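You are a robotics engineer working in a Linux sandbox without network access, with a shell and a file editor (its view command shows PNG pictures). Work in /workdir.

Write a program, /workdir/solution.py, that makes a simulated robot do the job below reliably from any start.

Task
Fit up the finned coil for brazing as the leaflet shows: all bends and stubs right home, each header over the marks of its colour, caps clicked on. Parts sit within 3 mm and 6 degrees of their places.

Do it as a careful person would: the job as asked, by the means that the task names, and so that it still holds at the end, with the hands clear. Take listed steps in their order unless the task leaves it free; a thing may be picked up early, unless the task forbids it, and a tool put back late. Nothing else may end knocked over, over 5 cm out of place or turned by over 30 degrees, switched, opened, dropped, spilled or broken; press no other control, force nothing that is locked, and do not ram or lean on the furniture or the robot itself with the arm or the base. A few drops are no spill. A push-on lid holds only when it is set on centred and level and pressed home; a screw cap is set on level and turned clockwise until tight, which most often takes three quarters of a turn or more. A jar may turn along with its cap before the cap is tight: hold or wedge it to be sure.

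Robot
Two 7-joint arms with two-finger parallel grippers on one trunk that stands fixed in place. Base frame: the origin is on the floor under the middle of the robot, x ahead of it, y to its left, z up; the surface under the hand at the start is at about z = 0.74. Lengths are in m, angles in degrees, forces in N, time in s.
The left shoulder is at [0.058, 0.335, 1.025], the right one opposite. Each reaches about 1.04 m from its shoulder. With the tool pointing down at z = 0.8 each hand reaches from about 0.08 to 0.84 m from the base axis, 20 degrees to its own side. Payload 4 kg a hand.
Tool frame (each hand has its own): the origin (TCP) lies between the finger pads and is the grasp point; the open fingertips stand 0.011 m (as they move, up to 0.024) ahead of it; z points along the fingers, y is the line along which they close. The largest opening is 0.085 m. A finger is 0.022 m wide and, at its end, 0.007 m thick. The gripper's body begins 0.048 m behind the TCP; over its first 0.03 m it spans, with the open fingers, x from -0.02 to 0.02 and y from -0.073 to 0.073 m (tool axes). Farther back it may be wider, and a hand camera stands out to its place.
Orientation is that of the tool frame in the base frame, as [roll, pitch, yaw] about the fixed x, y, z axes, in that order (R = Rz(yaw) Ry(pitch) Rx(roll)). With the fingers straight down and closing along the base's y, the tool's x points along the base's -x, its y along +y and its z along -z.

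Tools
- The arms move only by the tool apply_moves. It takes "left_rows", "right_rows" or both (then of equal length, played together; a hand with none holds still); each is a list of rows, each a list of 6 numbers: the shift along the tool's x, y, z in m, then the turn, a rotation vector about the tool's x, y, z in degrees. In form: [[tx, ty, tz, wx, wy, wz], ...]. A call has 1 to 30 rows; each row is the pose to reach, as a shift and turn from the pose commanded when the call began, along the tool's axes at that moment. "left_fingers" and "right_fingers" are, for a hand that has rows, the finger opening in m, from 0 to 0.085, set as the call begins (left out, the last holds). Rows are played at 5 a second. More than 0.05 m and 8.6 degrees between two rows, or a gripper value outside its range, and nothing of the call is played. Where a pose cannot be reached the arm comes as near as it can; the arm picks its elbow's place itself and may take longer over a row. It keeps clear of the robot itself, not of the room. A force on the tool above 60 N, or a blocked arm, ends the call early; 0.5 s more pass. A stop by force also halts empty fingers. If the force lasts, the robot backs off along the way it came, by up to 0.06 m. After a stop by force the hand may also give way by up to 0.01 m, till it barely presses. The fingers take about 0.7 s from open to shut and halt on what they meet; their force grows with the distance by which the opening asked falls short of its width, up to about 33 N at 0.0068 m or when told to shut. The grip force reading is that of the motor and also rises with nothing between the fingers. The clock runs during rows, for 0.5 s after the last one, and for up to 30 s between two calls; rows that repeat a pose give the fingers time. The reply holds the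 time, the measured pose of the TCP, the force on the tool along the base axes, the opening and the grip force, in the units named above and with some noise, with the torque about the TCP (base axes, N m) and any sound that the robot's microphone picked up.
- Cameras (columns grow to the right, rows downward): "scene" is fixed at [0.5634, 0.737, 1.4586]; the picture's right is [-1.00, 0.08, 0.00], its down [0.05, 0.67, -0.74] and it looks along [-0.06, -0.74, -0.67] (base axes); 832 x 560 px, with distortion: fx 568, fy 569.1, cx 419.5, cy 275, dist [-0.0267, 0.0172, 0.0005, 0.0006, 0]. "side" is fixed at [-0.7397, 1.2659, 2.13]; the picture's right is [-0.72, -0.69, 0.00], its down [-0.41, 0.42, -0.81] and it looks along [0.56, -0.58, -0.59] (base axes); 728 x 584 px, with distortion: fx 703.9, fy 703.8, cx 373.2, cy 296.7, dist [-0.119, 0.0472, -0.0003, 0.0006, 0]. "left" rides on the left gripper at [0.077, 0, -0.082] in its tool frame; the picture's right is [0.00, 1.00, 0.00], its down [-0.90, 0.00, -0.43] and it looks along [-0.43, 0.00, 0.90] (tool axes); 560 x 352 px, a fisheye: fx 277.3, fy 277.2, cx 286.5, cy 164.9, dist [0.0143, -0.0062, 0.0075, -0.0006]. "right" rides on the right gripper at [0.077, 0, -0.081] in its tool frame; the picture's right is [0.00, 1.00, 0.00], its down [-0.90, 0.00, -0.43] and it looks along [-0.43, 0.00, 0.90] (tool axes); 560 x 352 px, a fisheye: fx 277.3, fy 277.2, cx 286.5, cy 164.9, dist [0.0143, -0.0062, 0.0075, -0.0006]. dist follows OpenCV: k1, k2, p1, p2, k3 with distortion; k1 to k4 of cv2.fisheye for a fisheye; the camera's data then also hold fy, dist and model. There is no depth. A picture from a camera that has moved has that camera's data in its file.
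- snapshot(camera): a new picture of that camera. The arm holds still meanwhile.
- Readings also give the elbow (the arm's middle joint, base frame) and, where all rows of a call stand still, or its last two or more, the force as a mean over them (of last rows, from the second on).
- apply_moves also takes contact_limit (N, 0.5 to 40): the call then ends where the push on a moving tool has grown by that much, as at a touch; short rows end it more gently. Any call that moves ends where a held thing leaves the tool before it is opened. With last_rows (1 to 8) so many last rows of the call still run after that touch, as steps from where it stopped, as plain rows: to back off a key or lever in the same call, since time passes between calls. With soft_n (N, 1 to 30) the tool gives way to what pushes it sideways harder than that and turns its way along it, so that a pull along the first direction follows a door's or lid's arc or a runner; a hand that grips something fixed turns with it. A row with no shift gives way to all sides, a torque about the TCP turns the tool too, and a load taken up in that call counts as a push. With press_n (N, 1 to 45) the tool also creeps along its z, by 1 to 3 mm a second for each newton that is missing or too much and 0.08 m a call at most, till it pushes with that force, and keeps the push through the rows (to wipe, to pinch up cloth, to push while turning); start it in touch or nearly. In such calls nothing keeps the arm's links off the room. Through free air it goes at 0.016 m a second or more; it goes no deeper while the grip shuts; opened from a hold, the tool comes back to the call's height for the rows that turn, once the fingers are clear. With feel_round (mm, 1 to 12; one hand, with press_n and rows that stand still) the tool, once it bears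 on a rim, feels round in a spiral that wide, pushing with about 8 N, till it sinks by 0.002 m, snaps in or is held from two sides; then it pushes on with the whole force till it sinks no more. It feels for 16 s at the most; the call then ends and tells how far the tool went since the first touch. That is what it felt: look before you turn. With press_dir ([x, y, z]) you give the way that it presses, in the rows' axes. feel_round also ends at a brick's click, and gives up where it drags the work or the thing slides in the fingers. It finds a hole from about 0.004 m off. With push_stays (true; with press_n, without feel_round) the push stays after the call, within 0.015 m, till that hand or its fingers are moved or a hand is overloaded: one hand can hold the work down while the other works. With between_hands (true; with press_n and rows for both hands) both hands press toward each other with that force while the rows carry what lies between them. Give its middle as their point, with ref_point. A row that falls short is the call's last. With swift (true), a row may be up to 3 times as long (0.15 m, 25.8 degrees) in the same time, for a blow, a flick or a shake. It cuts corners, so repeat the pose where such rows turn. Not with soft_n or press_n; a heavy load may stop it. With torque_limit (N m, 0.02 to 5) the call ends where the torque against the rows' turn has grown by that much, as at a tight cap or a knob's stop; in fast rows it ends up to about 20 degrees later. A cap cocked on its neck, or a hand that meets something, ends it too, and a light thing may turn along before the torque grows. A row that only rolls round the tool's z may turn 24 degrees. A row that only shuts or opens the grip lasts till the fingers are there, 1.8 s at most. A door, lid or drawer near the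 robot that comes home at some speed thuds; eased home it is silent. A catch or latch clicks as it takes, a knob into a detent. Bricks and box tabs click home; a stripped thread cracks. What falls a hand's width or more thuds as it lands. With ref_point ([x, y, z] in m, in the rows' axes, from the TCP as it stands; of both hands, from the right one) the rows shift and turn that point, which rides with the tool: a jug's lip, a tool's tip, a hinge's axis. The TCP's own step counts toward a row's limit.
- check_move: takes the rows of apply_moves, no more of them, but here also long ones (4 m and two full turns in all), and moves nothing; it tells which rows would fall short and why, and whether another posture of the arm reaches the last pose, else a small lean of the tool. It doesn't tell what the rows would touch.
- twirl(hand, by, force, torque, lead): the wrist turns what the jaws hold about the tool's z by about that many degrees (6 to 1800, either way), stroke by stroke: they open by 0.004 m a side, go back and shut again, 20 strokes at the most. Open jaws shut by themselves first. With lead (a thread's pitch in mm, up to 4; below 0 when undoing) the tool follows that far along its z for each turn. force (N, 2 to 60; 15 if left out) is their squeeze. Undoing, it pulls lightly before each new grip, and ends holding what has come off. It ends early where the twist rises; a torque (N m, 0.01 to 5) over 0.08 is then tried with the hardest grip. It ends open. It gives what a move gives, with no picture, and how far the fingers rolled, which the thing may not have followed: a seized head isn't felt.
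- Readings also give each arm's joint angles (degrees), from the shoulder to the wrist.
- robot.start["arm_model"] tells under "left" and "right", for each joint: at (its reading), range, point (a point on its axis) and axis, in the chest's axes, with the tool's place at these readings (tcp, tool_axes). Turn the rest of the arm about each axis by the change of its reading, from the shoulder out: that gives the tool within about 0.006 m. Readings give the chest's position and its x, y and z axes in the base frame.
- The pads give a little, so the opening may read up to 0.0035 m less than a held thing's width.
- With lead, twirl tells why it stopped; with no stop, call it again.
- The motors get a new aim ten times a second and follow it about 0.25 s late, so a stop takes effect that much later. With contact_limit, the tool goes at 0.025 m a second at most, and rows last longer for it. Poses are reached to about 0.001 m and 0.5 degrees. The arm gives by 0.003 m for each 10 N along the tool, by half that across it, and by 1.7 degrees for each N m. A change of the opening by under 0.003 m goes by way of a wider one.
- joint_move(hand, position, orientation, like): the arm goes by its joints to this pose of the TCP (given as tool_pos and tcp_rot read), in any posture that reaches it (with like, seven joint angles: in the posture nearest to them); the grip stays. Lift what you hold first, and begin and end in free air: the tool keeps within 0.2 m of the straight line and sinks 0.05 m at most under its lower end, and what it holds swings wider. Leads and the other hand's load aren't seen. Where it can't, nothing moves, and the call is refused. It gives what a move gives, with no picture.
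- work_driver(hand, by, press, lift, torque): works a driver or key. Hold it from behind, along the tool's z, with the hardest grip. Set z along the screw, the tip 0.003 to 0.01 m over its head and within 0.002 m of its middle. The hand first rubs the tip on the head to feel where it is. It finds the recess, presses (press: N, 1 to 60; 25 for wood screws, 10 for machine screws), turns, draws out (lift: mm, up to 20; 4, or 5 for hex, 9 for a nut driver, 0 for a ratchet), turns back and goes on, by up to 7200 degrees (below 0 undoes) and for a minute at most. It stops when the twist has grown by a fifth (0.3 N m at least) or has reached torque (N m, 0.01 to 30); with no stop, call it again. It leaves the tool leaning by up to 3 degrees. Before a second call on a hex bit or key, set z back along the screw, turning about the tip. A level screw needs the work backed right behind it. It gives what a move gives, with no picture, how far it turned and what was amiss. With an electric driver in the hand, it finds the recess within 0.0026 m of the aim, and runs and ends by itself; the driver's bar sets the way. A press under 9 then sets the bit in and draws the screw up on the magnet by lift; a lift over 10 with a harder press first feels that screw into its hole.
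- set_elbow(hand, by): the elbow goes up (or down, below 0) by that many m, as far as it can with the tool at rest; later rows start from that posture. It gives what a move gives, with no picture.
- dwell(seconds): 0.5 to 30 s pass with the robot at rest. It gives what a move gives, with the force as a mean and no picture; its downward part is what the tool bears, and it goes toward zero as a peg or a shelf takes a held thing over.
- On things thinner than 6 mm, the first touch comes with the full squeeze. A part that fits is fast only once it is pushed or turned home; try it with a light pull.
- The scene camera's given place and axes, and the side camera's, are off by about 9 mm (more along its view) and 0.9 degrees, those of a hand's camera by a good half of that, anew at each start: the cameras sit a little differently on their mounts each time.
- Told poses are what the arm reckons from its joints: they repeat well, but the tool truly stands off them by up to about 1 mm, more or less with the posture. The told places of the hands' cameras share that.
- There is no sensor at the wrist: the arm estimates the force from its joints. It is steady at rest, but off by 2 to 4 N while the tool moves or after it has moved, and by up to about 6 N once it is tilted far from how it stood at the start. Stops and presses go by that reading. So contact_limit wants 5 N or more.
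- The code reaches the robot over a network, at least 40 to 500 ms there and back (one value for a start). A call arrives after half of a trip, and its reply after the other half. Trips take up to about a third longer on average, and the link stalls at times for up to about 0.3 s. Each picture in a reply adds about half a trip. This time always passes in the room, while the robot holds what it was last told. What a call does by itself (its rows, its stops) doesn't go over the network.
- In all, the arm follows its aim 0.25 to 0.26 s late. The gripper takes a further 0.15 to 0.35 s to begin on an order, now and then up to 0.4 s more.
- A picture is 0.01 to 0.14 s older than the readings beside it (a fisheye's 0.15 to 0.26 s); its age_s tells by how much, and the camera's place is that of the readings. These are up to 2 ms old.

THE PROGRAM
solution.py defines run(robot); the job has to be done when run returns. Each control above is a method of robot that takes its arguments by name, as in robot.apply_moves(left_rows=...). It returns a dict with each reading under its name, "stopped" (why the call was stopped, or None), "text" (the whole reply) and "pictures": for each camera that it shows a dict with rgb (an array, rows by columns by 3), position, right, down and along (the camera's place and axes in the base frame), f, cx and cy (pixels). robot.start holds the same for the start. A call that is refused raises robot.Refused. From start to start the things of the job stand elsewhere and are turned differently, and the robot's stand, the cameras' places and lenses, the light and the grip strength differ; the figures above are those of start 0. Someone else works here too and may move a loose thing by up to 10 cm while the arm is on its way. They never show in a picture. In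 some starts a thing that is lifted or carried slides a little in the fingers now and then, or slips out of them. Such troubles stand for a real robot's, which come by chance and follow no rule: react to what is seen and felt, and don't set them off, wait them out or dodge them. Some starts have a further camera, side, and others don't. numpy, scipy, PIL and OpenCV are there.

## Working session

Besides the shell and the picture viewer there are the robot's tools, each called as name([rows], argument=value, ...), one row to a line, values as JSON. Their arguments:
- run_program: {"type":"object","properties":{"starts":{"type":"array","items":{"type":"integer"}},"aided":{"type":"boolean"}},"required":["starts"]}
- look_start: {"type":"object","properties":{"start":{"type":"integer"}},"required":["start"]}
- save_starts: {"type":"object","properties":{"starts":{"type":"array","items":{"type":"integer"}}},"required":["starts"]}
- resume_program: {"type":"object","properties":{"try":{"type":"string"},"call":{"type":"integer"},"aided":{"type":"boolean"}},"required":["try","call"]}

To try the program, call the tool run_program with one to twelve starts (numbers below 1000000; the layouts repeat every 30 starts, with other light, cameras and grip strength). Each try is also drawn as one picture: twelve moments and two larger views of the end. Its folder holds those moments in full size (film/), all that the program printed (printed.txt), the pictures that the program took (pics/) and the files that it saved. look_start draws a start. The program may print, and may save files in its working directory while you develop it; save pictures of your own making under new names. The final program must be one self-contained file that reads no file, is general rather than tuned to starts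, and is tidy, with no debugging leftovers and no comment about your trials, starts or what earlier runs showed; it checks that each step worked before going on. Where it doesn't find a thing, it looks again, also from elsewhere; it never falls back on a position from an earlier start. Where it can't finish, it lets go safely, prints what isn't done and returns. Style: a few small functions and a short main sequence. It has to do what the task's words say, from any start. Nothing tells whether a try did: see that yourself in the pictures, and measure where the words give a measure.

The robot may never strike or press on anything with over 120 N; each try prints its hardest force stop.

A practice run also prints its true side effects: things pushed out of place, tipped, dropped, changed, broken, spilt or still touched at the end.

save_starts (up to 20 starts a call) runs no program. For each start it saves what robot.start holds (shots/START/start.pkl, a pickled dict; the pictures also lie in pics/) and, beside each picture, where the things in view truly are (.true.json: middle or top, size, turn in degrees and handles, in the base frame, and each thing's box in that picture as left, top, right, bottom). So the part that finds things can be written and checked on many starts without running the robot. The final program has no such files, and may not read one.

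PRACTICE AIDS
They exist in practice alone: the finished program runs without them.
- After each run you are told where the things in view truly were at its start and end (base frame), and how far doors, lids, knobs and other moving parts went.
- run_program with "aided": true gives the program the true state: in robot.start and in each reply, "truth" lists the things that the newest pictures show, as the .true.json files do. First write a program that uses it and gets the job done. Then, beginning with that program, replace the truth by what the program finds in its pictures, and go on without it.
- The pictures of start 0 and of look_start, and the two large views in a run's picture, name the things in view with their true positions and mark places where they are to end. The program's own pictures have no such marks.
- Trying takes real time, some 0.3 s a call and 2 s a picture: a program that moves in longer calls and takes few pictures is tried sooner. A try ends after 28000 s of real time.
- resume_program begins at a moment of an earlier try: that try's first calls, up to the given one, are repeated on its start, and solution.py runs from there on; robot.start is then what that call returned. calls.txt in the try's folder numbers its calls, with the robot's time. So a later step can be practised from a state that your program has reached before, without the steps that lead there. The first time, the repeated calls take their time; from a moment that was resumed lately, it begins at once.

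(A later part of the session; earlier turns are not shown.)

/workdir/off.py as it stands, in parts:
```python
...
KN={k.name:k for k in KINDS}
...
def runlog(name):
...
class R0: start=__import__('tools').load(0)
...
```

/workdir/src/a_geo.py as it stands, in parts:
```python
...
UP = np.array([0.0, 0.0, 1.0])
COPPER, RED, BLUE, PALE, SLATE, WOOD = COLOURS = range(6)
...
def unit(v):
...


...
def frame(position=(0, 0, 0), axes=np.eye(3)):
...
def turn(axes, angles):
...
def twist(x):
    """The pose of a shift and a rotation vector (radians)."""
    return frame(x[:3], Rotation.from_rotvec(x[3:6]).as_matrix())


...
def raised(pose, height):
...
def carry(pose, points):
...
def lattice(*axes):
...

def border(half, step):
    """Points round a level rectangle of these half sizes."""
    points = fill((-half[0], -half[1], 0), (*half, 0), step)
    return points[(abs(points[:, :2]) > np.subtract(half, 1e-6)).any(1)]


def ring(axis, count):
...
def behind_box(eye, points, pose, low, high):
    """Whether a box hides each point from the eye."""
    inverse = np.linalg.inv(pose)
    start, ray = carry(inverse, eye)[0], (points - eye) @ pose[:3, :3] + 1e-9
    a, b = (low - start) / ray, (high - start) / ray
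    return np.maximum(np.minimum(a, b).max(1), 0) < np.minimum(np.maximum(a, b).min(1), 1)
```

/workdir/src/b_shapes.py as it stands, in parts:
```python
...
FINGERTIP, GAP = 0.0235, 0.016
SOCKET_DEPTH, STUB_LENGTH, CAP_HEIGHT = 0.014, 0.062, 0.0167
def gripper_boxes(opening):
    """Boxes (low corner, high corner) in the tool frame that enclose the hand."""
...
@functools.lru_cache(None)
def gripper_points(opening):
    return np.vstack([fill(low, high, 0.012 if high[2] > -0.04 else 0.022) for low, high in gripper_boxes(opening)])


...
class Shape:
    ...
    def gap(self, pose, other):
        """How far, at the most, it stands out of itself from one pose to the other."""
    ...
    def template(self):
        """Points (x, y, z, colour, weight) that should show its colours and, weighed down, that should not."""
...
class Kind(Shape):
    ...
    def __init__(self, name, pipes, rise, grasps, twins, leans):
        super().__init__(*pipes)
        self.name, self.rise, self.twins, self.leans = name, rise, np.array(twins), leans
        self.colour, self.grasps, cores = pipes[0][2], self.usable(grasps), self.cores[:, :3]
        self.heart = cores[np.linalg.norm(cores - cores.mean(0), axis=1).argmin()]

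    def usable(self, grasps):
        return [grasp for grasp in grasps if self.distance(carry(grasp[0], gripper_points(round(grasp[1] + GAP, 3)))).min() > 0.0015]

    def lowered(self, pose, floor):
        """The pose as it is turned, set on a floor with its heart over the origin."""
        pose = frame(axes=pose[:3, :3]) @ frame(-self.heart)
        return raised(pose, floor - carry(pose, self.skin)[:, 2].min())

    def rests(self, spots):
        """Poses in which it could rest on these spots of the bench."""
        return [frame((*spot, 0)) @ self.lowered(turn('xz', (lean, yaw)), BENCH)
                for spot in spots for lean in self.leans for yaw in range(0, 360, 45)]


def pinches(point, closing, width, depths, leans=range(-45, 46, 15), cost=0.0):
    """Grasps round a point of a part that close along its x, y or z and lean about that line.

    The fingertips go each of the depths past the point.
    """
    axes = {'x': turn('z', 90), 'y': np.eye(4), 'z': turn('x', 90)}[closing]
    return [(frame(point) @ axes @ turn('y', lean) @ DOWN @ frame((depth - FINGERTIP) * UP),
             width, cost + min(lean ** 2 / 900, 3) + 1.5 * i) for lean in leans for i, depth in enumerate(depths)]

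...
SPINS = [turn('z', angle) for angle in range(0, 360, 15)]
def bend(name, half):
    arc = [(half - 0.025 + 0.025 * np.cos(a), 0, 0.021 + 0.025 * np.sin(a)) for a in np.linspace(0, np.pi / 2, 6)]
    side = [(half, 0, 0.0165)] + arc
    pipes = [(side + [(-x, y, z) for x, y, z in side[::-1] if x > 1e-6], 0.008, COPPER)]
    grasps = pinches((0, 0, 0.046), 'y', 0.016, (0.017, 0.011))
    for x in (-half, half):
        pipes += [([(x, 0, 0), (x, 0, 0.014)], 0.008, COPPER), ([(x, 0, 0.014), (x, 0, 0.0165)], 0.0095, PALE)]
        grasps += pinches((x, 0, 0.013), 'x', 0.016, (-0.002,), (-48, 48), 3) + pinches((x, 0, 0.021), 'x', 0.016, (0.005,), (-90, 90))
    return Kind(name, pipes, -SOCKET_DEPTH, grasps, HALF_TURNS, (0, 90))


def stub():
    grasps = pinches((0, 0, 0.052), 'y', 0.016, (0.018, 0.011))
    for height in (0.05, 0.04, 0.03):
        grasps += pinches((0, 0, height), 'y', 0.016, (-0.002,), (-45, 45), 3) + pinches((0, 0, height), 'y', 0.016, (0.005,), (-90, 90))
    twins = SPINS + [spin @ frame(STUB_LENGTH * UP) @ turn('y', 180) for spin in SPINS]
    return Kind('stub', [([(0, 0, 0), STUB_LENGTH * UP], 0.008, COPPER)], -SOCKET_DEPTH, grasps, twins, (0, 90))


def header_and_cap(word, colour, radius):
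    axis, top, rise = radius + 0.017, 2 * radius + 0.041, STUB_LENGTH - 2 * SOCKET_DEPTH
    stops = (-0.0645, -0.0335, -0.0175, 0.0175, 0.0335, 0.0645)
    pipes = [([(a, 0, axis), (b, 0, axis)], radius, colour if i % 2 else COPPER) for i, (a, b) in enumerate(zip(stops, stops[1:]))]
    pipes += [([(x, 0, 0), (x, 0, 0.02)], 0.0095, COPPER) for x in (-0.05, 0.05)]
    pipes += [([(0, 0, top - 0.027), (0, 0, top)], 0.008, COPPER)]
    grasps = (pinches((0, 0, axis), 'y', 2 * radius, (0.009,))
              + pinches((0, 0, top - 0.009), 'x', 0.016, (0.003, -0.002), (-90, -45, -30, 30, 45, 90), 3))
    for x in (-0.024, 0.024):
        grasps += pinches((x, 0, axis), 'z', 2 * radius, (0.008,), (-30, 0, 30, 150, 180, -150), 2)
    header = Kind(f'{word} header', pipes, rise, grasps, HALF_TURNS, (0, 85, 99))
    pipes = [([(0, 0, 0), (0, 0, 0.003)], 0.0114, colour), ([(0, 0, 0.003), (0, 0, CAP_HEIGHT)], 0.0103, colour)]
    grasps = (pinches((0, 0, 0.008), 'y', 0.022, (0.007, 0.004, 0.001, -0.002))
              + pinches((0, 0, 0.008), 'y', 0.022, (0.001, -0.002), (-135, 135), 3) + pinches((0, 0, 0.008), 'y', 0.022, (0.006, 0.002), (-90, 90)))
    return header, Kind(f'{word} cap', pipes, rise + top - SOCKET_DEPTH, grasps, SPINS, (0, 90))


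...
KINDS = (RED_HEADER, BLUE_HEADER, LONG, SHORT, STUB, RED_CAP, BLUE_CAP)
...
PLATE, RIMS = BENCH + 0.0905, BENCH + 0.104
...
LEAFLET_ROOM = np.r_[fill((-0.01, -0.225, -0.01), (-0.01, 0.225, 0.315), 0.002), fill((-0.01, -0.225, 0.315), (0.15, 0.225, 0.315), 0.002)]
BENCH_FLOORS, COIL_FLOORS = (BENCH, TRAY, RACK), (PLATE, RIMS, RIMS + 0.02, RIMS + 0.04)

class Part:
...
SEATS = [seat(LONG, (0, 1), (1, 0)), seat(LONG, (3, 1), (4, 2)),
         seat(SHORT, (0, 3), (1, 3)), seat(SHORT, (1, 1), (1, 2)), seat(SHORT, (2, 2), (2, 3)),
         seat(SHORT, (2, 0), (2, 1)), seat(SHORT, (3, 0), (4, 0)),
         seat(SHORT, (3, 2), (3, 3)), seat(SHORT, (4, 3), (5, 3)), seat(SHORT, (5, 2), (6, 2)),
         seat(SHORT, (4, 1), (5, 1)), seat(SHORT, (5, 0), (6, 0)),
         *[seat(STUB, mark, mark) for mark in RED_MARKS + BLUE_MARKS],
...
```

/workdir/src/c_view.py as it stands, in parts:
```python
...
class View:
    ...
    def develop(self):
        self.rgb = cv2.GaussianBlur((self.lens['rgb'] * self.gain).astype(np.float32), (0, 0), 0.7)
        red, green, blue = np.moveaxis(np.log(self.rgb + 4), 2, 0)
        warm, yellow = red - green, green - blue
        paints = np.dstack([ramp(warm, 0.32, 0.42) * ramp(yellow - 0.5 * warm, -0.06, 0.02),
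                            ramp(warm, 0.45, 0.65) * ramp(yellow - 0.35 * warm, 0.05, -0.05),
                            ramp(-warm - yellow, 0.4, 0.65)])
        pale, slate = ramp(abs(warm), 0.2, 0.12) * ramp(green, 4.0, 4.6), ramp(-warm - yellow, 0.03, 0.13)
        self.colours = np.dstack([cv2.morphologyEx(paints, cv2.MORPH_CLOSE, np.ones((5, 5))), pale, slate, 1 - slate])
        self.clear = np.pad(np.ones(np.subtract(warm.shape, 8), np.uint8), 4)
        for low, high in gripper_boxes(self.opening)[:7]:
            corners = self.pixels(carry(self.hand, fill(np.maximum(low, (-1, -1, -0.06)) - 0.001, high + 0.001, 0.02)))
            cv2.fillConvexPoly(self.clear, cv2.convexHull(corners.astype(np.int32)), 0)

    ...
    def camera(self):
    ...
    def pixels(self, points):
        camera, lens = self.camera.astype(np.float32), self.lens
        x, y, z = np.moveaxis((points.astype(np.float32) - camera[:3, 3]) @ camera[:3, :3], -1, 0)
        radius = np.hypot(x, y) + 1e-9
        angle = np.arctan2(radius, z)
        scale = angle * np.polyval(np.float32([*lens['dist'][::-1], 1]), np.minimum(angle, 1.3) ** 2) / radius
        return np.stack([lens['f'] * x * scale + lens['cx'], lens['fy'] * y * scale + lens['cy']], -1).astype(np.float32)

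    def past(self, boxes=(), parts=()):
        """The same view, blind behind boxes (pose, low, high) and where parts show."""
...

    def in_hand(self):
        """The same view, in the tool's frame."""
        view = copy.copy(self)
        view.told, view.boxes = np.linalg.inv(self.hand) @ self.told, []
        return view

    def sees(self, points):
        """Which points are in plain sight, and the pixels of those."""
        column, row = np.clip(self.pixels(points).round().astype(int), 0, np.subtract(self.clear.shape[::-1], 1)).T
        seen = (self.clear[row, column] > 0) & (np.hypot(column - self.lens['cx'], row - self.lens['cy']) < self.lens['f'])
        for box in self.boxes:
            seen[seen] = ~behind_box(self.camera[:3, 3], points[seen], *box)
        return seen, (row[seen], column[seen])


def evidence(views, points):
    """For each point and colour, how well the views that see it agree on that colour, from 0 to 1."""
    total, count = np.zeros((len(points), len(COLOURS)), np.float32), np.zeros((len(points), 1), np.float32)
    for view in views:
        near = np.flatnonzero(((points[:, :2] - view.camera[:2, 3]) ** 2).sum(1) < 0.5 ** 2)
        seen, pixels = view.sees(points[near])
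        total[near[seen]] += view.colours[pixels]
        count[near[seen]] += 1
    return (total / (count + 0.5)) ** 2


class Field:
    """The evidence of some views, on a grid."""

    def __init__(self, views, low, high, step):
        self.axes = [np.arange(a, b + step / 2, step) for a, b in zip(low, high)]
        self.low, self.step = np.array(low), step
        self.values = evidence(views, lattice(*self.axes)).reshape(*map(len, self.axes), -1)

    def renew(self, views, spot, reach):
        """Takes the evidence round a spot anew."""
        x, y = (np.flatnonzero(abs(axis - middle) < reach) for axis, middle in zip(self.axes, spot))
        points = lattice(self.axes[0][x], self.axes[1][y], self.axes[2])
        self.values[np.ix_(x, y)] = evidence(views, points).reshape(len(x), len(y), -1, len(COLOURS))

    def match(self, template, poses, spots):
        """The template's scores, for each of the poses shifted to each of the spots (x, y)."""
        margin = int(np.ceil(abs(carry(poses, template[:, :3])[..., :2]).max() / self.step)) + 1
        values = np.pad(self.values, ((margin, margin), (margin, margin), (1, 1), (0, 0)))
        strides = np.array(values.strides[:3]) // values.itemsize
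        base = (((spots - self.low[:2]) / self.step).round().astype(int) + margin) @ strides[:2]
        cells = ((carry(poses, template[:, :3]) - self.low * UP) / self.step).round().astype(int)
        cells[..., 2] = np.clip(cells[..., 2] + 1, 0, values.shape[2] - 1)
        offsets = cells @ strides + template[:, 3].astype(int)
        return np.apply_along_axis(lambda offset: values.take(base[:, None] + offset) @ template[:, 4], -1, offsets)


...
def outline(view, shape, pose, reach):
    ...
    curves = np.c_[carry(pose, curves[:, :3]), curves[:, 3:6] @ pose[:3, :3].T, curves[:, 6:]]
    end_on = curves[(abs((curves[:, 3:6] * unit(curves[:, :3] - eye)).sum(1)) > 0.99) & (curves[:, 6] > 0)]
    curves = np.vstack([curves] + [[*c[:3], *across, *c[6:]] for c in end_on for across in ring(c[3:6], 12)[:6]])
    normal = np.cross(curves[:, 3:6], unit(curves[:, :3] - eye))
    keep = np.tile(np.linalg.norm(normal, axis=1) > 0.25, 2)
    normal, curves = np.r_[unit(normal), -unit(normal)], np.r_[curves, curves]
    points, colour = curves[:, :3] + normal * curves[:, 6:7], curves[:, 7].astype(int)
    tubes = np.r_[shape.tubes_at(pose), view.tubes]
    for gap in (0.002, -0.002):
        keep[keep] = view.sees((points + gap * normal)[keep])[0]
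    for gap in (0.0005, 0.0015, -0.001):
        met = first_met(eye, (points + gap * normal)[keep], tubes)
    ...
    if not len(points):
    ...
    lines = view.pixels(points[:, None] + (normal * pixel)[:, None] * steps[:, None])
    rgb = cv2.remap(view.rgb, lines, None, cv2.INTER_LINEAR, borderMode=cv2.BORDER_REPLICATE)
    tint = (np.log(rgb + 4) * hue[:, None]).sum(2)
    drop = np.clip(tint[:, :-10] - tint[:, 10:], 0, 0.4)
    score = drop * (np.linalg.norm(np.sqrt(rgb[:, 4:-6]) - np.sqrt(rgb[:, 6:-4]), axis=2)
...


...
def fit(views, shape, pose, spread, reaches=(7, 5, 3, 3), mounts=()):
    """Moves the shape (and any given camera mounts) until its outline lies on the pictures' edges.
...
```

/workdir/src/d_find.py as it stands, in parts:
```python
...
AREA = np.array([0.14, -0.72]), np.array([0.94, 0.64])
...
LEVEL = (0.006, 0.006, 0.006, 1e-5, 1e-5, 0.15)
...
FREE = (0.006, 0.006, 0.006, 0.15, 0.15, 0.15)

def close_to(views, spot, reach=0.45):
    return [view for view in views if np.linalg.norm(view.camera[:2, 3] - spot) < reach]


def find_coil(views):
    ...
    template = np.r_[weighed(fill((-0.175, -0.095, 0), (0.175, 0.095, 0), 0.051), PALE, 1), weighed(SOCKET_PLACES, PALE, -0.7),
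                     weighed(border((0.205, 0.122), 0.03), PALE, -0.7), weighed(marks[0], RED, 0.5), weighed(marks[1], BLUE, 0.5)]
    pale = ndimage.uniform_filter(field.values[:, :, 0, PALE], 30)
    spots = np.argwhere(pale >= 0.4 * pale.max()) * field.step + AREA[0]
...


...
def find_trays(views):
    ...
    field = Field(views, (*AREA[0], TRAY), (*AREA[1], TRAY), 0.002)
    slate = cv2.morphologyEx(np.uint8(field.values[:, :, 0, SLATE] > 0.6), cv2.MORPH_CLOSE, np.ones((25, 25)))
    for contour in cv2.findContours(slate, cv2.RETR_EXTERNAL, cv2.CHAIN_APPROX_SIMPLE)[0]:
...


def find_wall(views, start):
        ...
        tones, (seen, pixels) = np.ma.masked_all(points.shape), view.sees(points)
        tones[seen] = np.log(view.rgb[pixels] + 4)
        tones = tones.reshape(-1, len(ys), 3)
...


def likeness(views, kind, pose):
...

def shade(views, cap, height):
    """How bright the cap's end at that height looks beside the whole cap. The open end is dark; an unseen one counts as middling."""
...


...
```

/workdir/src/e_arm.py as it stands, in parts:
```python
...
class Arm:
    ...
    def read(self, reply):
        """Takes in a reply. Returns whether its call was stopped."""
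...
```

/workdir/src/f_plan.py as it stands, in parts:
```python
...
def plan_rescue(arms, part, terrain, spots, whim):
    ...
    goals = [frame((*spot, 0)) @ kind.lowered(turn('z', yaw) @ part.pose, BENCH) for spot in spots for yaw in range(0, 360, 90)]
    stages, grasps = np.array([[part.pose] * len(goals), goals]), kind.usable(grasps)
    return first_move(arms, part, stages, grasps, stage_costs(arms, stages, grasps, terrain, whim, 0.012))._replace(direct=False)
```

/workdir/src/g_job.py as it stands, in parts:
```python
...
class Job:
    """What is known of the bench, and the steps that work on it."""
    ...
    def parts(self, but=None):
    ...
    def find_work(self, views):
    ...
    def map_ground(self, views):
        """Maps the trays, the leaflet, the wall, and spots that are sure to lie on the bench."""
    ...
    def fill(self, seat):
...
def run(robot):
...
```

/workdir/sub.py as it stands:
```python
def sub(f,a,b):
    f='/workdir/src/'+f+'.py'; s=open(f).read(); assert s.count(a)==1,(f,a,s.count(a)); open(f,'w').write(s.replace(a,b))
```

```bash
cd /workdir; cp -r src old/src_2400; python - <<'EOF'
from sub import sub
sub('a_geo','''    inverse = np.linalg.inv(pose)
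    start, ray = carry(inverse, eye)[0], (points - eye) @ pose[:3, :3] + 1e-9
    a, b = (low - start) / ray, (high - start) / ray
    return np.maximum(np.minimum(a, b).max(1), 0) < np.minimum(np.maximum(a, b).min(1), 1)
''','''    start, ray = (eye - pose[:3, 3]) @ pose[:3, :3], pose[:3, :3].T @ (points - eye).T + 1e-9
    a, b = (low - start)[:, None] / ray, (high - start)[:, None] / ray
    return np.maximum(np.minimum(a, b).max(0), 0) < np.minimum(np.maximum(a, b).min(0), 1)
''')
sub('a_geo','''    return frame(x[:3], Rotation.from_rotvec(x[3:6]).as_matrix())''','''    return frame(x[:3], cv2.Rodrigues(x[3:6])[0])''')
sub('c_view','''        self.rgb = cv2.GaussianBlur((self.lens['rgb'] * self.gain).astype(np.float32), (0, 0), 0.7)
        red, green, blue = np.moveaxis(np.log(self.rgb + 4), 2, 0)
''','''        rgb = cv2.GaussianBlur(self.lens['rgb'] * np.float32(self.gain), (0, 0), 0.7)
        red, green, blue = cv2.split(np.log(rgb + 4))
''')
sub('c_view','''        self.colours = np.dstack([cv2.morphologyEx(paints, cv2.MORPH_CLOSE, np.ones((5, 5))), pale, slate, 1 - slate])
''','''        self.colours = np.uint8(255 * np.dstack([cv2.morphologyEx(paints, cv2.MORPH_CLOSE, np.ones((5, 5))), pale, slate, 1 - slate]))
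        self.rgb = cv2.convertScaleAbs(rgb)
''')
sub('c_view','''        camera, lens = self.camera.astype(np.float32), self.lens
        x, y, z = np.moveaxis((points.astype(np.float32) - camera[:3, 3]) @ camera[:3, :3], -1, 0)
        radius = np.hypot(x, y) + 1e-9
        angle = np.arctan2(radius, z)
        scale = angle * np.polyval(np.float32([*lens['dist'][::-1], 1]), np.minimum(angle, 1.3) ** 2) / radius
        return np.stack([lens['f'] * x * scale + lens['cx'], lens['fy'] * y * scale + lens['cy']], -1).astype(np.float32)
''','''        camera, lens = self.camera, self.lens
        x, y, z = np.float32(camera[:3, :3].T @ (points.reshape(-1, 3) - camera[:3, 3]).T)
        radius = np.sqrt(x * x + y * y) + 1e-9
        angle = np.arctan2(radius, z)
        scale = angle * np.polyval(np.float32([*lens['dist'][::-1], 1]), np.minimum(angle, 1.3) ** 2) / radius
        return np.float32([lens['f'] * x * scale + lens['cx'], lens['fy'] * y * scale + lens['cy']]).T.reshape(*points.shape[:-1], 2)
''')
sub('c_view','''    def in_hand(self):
        """The same view, in the tool's frame."""
        view = copy.copy(self)
        view.told, view.boxes = np.linalg.inv(self.hand) @ self.told, []
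        return view

''','')
sub('c_view','''        column, row = np.clip(self.pixels(points).round().astype(int), 0, np.subtract(self.clear.shape[::-1], 1)).T
        seen = (self.clear[row, column] > 0) & (np.hypot(column - self.lens['cx'], row - self.lens['cy']) < self.lens['f'])
        for box in self.boxes:
            seen[seen] = ~behind_box(self.camera[:3, 3], points[seen], *box)
        return seen, (row[seen], column[seen])
''','''        column, row = np.int32(self.pixels(points).T + 0.5)
        seen = self.clear[row.clip(0, self.clear.shape[0] - 1), column.clip(0, self.clear.shape[1] - 1)] > 0
        for box in self.boxes:
            seen[seen] = ~behind_box(self.camera[:3, 3], points[seen], *box)
        return seen, (row[seen], column[seen])
''')
sub('c_view','''        self.clear = np.pad(np.ones(np.subtract(warm.shape, 8), np.uint8), 4)
''','''        row, column = np.ogrid[4:warm.shape[0] - 4, 4:warm.shape[1] - 4]
        self.clear = np.pad(np.uint8(np.hypot(column - self.lens['cx'], row - self.lens['cy']) < self.lens['f']), 4)
''')
sub('c_view',"cv2.convexHull(corners.astype(np.int32))","cv2.convexHull(np.int32(corners, order='C'))")
sub('c_view','''        near = np.flatnonzero(((points[:, :2] - view.camera[:2, 3]) ** 2).sum(1) < 0.5 ** 2)
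''','''        x, y = view.camera[:2, 3]
        near = np.flatnonzero((points[:, 0] - x) ** 2 + (points[:, 1] - y) ** 2 < 0.5 ** 2)
''')
sub('c_view',"    return (total / (count + 0.5)) ** 2\n","    return (total / 255 / (count + 0.5)) ** 2\n")
sub('c_view','''    """The evidence of some views, on a grid."""
''','''    """The evidence of some views on a grid, in hundredths."""
''')
sub('c_view','''        self.values = evidence(views, lattice(*self.axes)).reshape(*map(len, self.axes), -1)

    def renew(self, views, spot, reach):
''','''        self.values = np.zeros((*map(len, self.axes), len(COLOURS)), np.uint8)
        self.renew(views, low[:2], np.inf)

    def renew(self, views, spot, reach):
''')
sub('c_view','''        points = lattice(self.axes[0][x], self.axes[1][y], self.axes[2])
        self.values[np.ix_(x, y)] = evidence(views, points).reshape(len(x), len(y), -1, len(COLOURS))
''','''        for strip in np.array_split(y, len(x) * len(y) * len(self.axes[2]) // 30000 + 1):
            points = lattice(self.axes[0][x], self.axes[1][strip], self.axes[2])
            self.values[np.ix_(x, strip)] = 100 * evidence(views, points).reshape(len(x), len(strip), len(self.axes[2]), len(COLOURS))
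''')
sub('c_view','''        margin = int(np.ceil(abs(carry(poses, template[:, :3])[..., :2]).max() / self.step)) + 1
        values = np.pad(self.values, ((margin, margin), (margin, margin), (1, 1), (0, 0)))
        strides = np.array(values.strides[:3]) // values.itemsize
        base = (((spots - self.low[:2]) / self.step).round().astype(int) + margin) @ strides[:2]
        cells = ((carry(poses, template[:, :3]) - self.low * UP) / self.step).round().astype(int)
        cells[..., 2] = np.clip(cells[..., 2] + 1, 0, values.shape[2] - 1)
        offsets = cells @ strides + template[:, 3].astype(int)
        return np.apply_along_axis(lambda offset: values.take(base[:, None] + offset) @ template[:, 4], -1, offsets)
''','''        margin = int(2 * np.linalg.norm(template[:, :3], axis=1).max() / self.step) + 2
        values = np.pad(self.values, ((margin, margin), (margin, margin), (1, 1), (0, 0)))
        base = (np.int64((spots - self.low[:2]) / self.step + 0.5) + margin) @ values.strides[:2]
        scores = np.zeros((len(poses), len(spots)), np.float32)
        for score, pose in zip(scores, poses):
            cells = np.int64(np.round((carry(pose, template[:, :3]) - self.low * UP) / self.step + UP))
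            cells[:, 2] = cells[:, 2].clip(0, values.shape[2] - 1)
            offsets = cells @ values.strides[:3] + np.int64(template[:, 3])
            score[:] = np.float32(template[:, 4] / 100) @ values.take(offsets[:, None] + base)
        return scores
''')
sub('c_view','''    rgb = cv2.remap(view.rgb, lines, None, cv2.INTER_LINEAR, borderMode=cv2.BORDER_REPLICATE)
    tint = (np.log(rgb + 4) * hue[:, None]).sum(2)
''','''    rgb = np.float32(cv2.remap(view.rgb, lines, None, cv2.INTER_LINEAR, borderMode=cv2.BORDER_REPLICATE))
    tint = (np.log(rgb + 4) @ hue[..., None])[..., 0]
''')
sub('c_view','''    for gap in (0.002, -0.002):
        keep[keep] = view.sees((points + gap * normal)[keep])[0]
''','''    keep &= view.sees(np.r_[points + 0.002 * normal, points - 0.002 * normal])[0].reshape(2, -1).all(0)
''')
sub('d_find',"ndimage.uniform_filter(field.values[:, :, 0, PALE], 30)","ndimage.uniform_filter(field.values[:, :, 0, PALE], 30, float)")
sub('d_find',"field.values[:, :, 0, SLATE] > 0.6","field.values[:, :, 0, SLATE] > 60")
sub('d_find',"np.log(view.rgb[pixels] + 4)","np.log(view.rgb[pixels] + 4.0)")
s=open('src/d_find.py').read(); s=s[:s.index('def shade(')]
s+='''def shade(views, cap, pose, height):
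    """How bright a cap's end at that height looks, as against a closed end. An open one is dark; an unseen one counts as middling."""
    disc = carry(pose, height * UP + np.r_[0.002 * ring(UP, 6), 0.005 * ring(UP, 12)])
    skin, ratios = carry(pose, cap.skin), []
    facing = unit(disc.mean(0) - skin.mean(0))
    for view in views:
        (seen, end), whole = view.sees(disc), view.sees(skin)[1]
        if seen.all() and unit(view.camera[:3, 3] - disc[0]) @ facing > 0.3:
            ratios.append(np.median(view.rgb[end].sum(1)) / np.percentile(view.rgb[whole].sum(1), 85))
    return min(np.mean(ratios) / (0.6 + 0.4 * facing[2]), 1) if ratios else 0.7


def merit(views, kind, pose, share):
    ends = 0 if kind.colour == COPPER else shade(views, kind, pose, CAP_HEIGHT) - shade(views, kind, pose, 0)
    return share + likeness(views, kind, pose) + 0.3 * ends


def candidates(kind, scores, poses, spots, count):
    """The best matches that are turned unlike each other."""
    best, starts = scores.max(1), []
    for i in np.argsort(-best)[:(best > 0.6 * best.max()).sum()]:
        if len(starts) < count and all(((poses[i] @ kind.twins) * start)[:, :3, :3].sum((1, 2)).max() < 2.7 for start in starts):
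            starts.append(frame((*spots[scores[i].argmax()], 0)) @ poses[i])
    return starts


def fit_resting(views, kind, starts, enough):
    """The best fit from the starts, which are tried until one's share is enough. It takes a steady lean where that is all but the same."""
    fits = []
    for start in starts:
        fits.append(fit(views, kind, start, FREE))
        if fits[-1][1] > enough:
            break
    pose, share = max(fits, key=lambda found: merit(views, kind, *found))
    steady = fit(views, kind, kind.steadied(pose), LEVEL, (3, 3))[0]
    return steady if kind.gap(steady, pose) < min(0.003, 0.1 * kind.size) else pose, share


def find_parts(views, wanted, area, floors, rounds=(False, True)):
    """Yields up to wanted[kind] parts that rest on or near one of the floors, the clearest first.

    A thorough round tries every way in which a part could have come to lie, and is content with less.
    """
    field = Field(views, (*area[0], floors[0] + 0.004), (*area[1], floors[-1] + 0.06), 0.004)
    places = np.array([raised(turn('z', yaw), floor) for floor in floors for yaw in range(0, 360, 12)])
    for thorough, kind in itertools.product(rounds, KINDS):
        if not wanted[kind]:
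            continue
        ways = kind.tumbles if thorough else [turn('x', lean) for lean in (*kind.leans, 30, 60)]
        poses = np.vstack([places @ kind.lowered(way, 0) for way in ways])
        coloured = field.values[..., kind.colour].max(2)
        spots = np.argwhere((coloured > 30) & (coloured >= np.sort(coloured, None)[-10000 // (1 + 4 * thorough):][0])) * field.step + field.low[:2]
        scores, misses = field.match(kind.template, poses, spots), 0
        while wanted[kind] and misses < 4 and len(spots) and scores.max() > 0.15:
            spot = spots[scores.max(0).argmax()]
            distance = np.linalg.norm(spots - spot, axis=1)
            starts = candidates(kind, scores[:, distance < 0.02], poses, spots[distance < 0.02], 40 if thorough else 4)
            near = best_views(views, carry(starts[0], kind.cores[:, :3]))
            pose, share = fit_resting(near, kind, starts, 1 if thorough else 0.75)
            if share < (0.5 if thorough else 0.63) or likeness(near, kind, pose) < 0.15:
                scores[:, distance < 0.02], misses = 0, misses + 1
                continue
            wanted[kind] -= 1
            yield Part(kind, pose)
            if wanted.total():
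                views = [view.past(parts=[Part(kind, pose)]) for view in views]
                field.renew(close_to(views, spot, 0.6), spot, kind.size + 0.04)
                scores[:, distance < 0.11] = field.match(kind.template, poses, spots[distance < 0.11])
'''
s=s.replace('''def close_to(views, spot, reach=0.45):
    return [view for view in views if np.linalg.norm(view.camera[:2, 3] - spot) < reach]
''','''def close_to(views, spot, reach):
    return [view for view in views if np.linalg.norm(view.camera[:2, 3] - spot) < reach]


def best_views(views, points, count=8):
    """The views that see the most of these points from closest by."""
    return sorted(views, key=lambda view: -view.sees(points)[0].sum() / np.linalg.norm(view.camera[:3, 3] - points[0]))[:count]
''')
open('src/d_find.py','w').write(s)
sub('b_shapes','''        self.heart = cores[np.linalg.norm(cores - cores.mean(0), axis=1).argmin()]

    def usable(self, grasps):
        return [grasp for grasp in grasps if self.distance(carry(grasp[0], gripper_points(round(grasp[1] + GAP, 3)))).min() > 0.0015]
''','''        self.heart = cores[np.linalg.norm(cores - cores.mean(0), axis=1).argmin()]
        self.size = np.linalg.norm(self.skin - self.heart, axis=1).max()

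    def usable(self, grasps, way=np.zeros((1, 3))):
        """The grasps in which the open fingers stay clear of the part, also when shifted along the way."""
        fingers = [carry(grasp, gripper_points(round(width + GAP, 3), True)) for grasp, width, _ in grasps]
        return [grasp for grasp, points in zip(grasps, fingers) if self.distance(points[:, None] + way).min() > 0.0015]

    @functools.cached_property
    def tumbles(self):
        """Ways to lie, with every side up in turn."""
        ways = []
        for angles in itertools.product(range(0, 360, 15), (*self.leans, *range(0, 181, 15))):
            way = turn('zx', angles)
            if all(((way @ self.twins)[:, 2] @ other[2]).max() < 0.93 for other in ways):
                ways.append(way)
        return ways

    def steadied(self, pose):
        """The pose, tilted about the heart into the nearest of its leans."""
        ups = np.vstack([(turn('x', lean) @ self.twins)[:, 2, :3] for lean in self.leans])
        tilt = np.cross(pose[2, :3], ups[(ups @ pose[2, :3]).argmax()])
        return pose @ twist(np.r_[self.heart, -unit(tilt) * np.arcsin(min(np.linalg.norm(tilt), 1))]) @ frame(-self.heart)
''')
sub('b_shapes','''def gripper_points(opening):
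    return np.vstack([fill(low, high, 0.012 if high[2] > -0.04 else 0.022) for low, high in gripper_boxes(opening)])
''','''def gripper_points(opening, fingers_only=False):
    boxes = gripper_boxes(opening)[:6 if fingers_only else None]
    return np.vstack([shell(low, high, 0.012 if high[2] > -0.04 else 0.022) for low, high in boxes])
''')
sub('a_geo','''def border(half, step):
    """Points round a level rectangle of these half sizes."""
    points = fill((-half[0], -half[1], 0), (*half, 0), step)
    return points[(abs(points[:, :2]) > np.subtract(half, 1e-6)).any(1)]
''','''def shell(low, high, step):
    """Points on the faces of a box, or round a flat one."""
    points = fill(low, high, step)
    return points[(((points == low) | (points == high)) & np.less(low, high)).any(1)]
''')
sub('d_find',"border((0.205, 0.122), 0.03)","shell((-0.205, -0.122, 0), (0.205, 0.122, 0), 0.03)")
sub('b_shapes',"pinches((x, 0, 0.021), 'x', 0.016, (0.005,), (-90, 90))","pinches((x, 0, 0.012), 'x', 0.016, (0.006,), (-90, 90))")
sub('b_shapes',"pinches((0, 0, height), 'y', 0.016, (0.005,), (-90, 90))","pinches((0, 0, height), 'y', 0.016, (0.006,), (-90, 90))")
sub('b_shapes',"grasps, SPINS, (0, 90))","grasps, SPINS, (0, 94.6, 180))")
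sub('b_shapes',"(PLATE, RIMS, RIMS + 0.02, RIMS + 0.04)","PLATE + 0.011 * np.arange(6)")
sub('f_plan',"kind.usable(grasps)","kind.usable(grasps, np.outer((0, 0.015, 0.03), part.pose[2, :3]))")
EOF
cat > c25.py <<'EOF'
from off import *
import resource,cProfile,pstats
def mem(t): print(t,resource.getrusage(resource.RUSAGE_SELF).ru_maxrss//1024,'MB',f'{time.process_time():.0f}s',flush=True)
mem('start'); V,E=runlog('015_start0'); e=[e for e in E if e[0]=='survey'][0]; mem('log')
views=V[e[1]]; mem('views'); J=Job(R0); J.coil=e[2]
def go():
    global views
    J.find_work(views); mem('work'); views=[v.past(J.boxes) for v in views]
    wanted=collections.Counter(s.kind for s in SEATS); J.loose=list(find_parts(views,wanted,AREA,BENCH_FLOORS)); mem(f'parts {len(J.loose)}')
    J.map_ground([v.past(parts=J.parts()) for v in views]); mem('ground')
cProfile.run('go()','tmp/prof'); pstats.Stats('tmp/prof').sort_stats('cumtime').print_stats(22)
print([round(min(KN[n].gap(P,p.pose) for p in J.loose if p.kind.name==n)*1e3,1) for n,P in e[4]])
EOF
python c25.py | cut -c1-150
```

```text
start 95 MB 1s
log 158 MB 1sTraceback (most recent call last):
  File "/workdir/c25.py", line 5, in <module>
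    views=V[e[1]]; mem('views'); J=Job(R0); J.coil=e[2]
          ~^^^^^^
  File "/workdir/off.py", line 60, in __getitem__
    if isinstance(i,list): return [s[j] for j in i]
                                   ~^^^
  File "/workdir/off.py", line 61, in __getitem__
    tag,h,T,w,p,m,g=L[i]; p=dict(p); p['rgb']=cv2.imdecode(p['rgb'],1); v=View(p,T,w,m,g); v.tag=tag; v.name=h; return v
                                                                          ~~~~^^^^^^^^^^^
  File "<string>", line 351, in __init__
  File "<string>", line 367, in develop
TypeError: function takes at most 1 argument (2 given)
```

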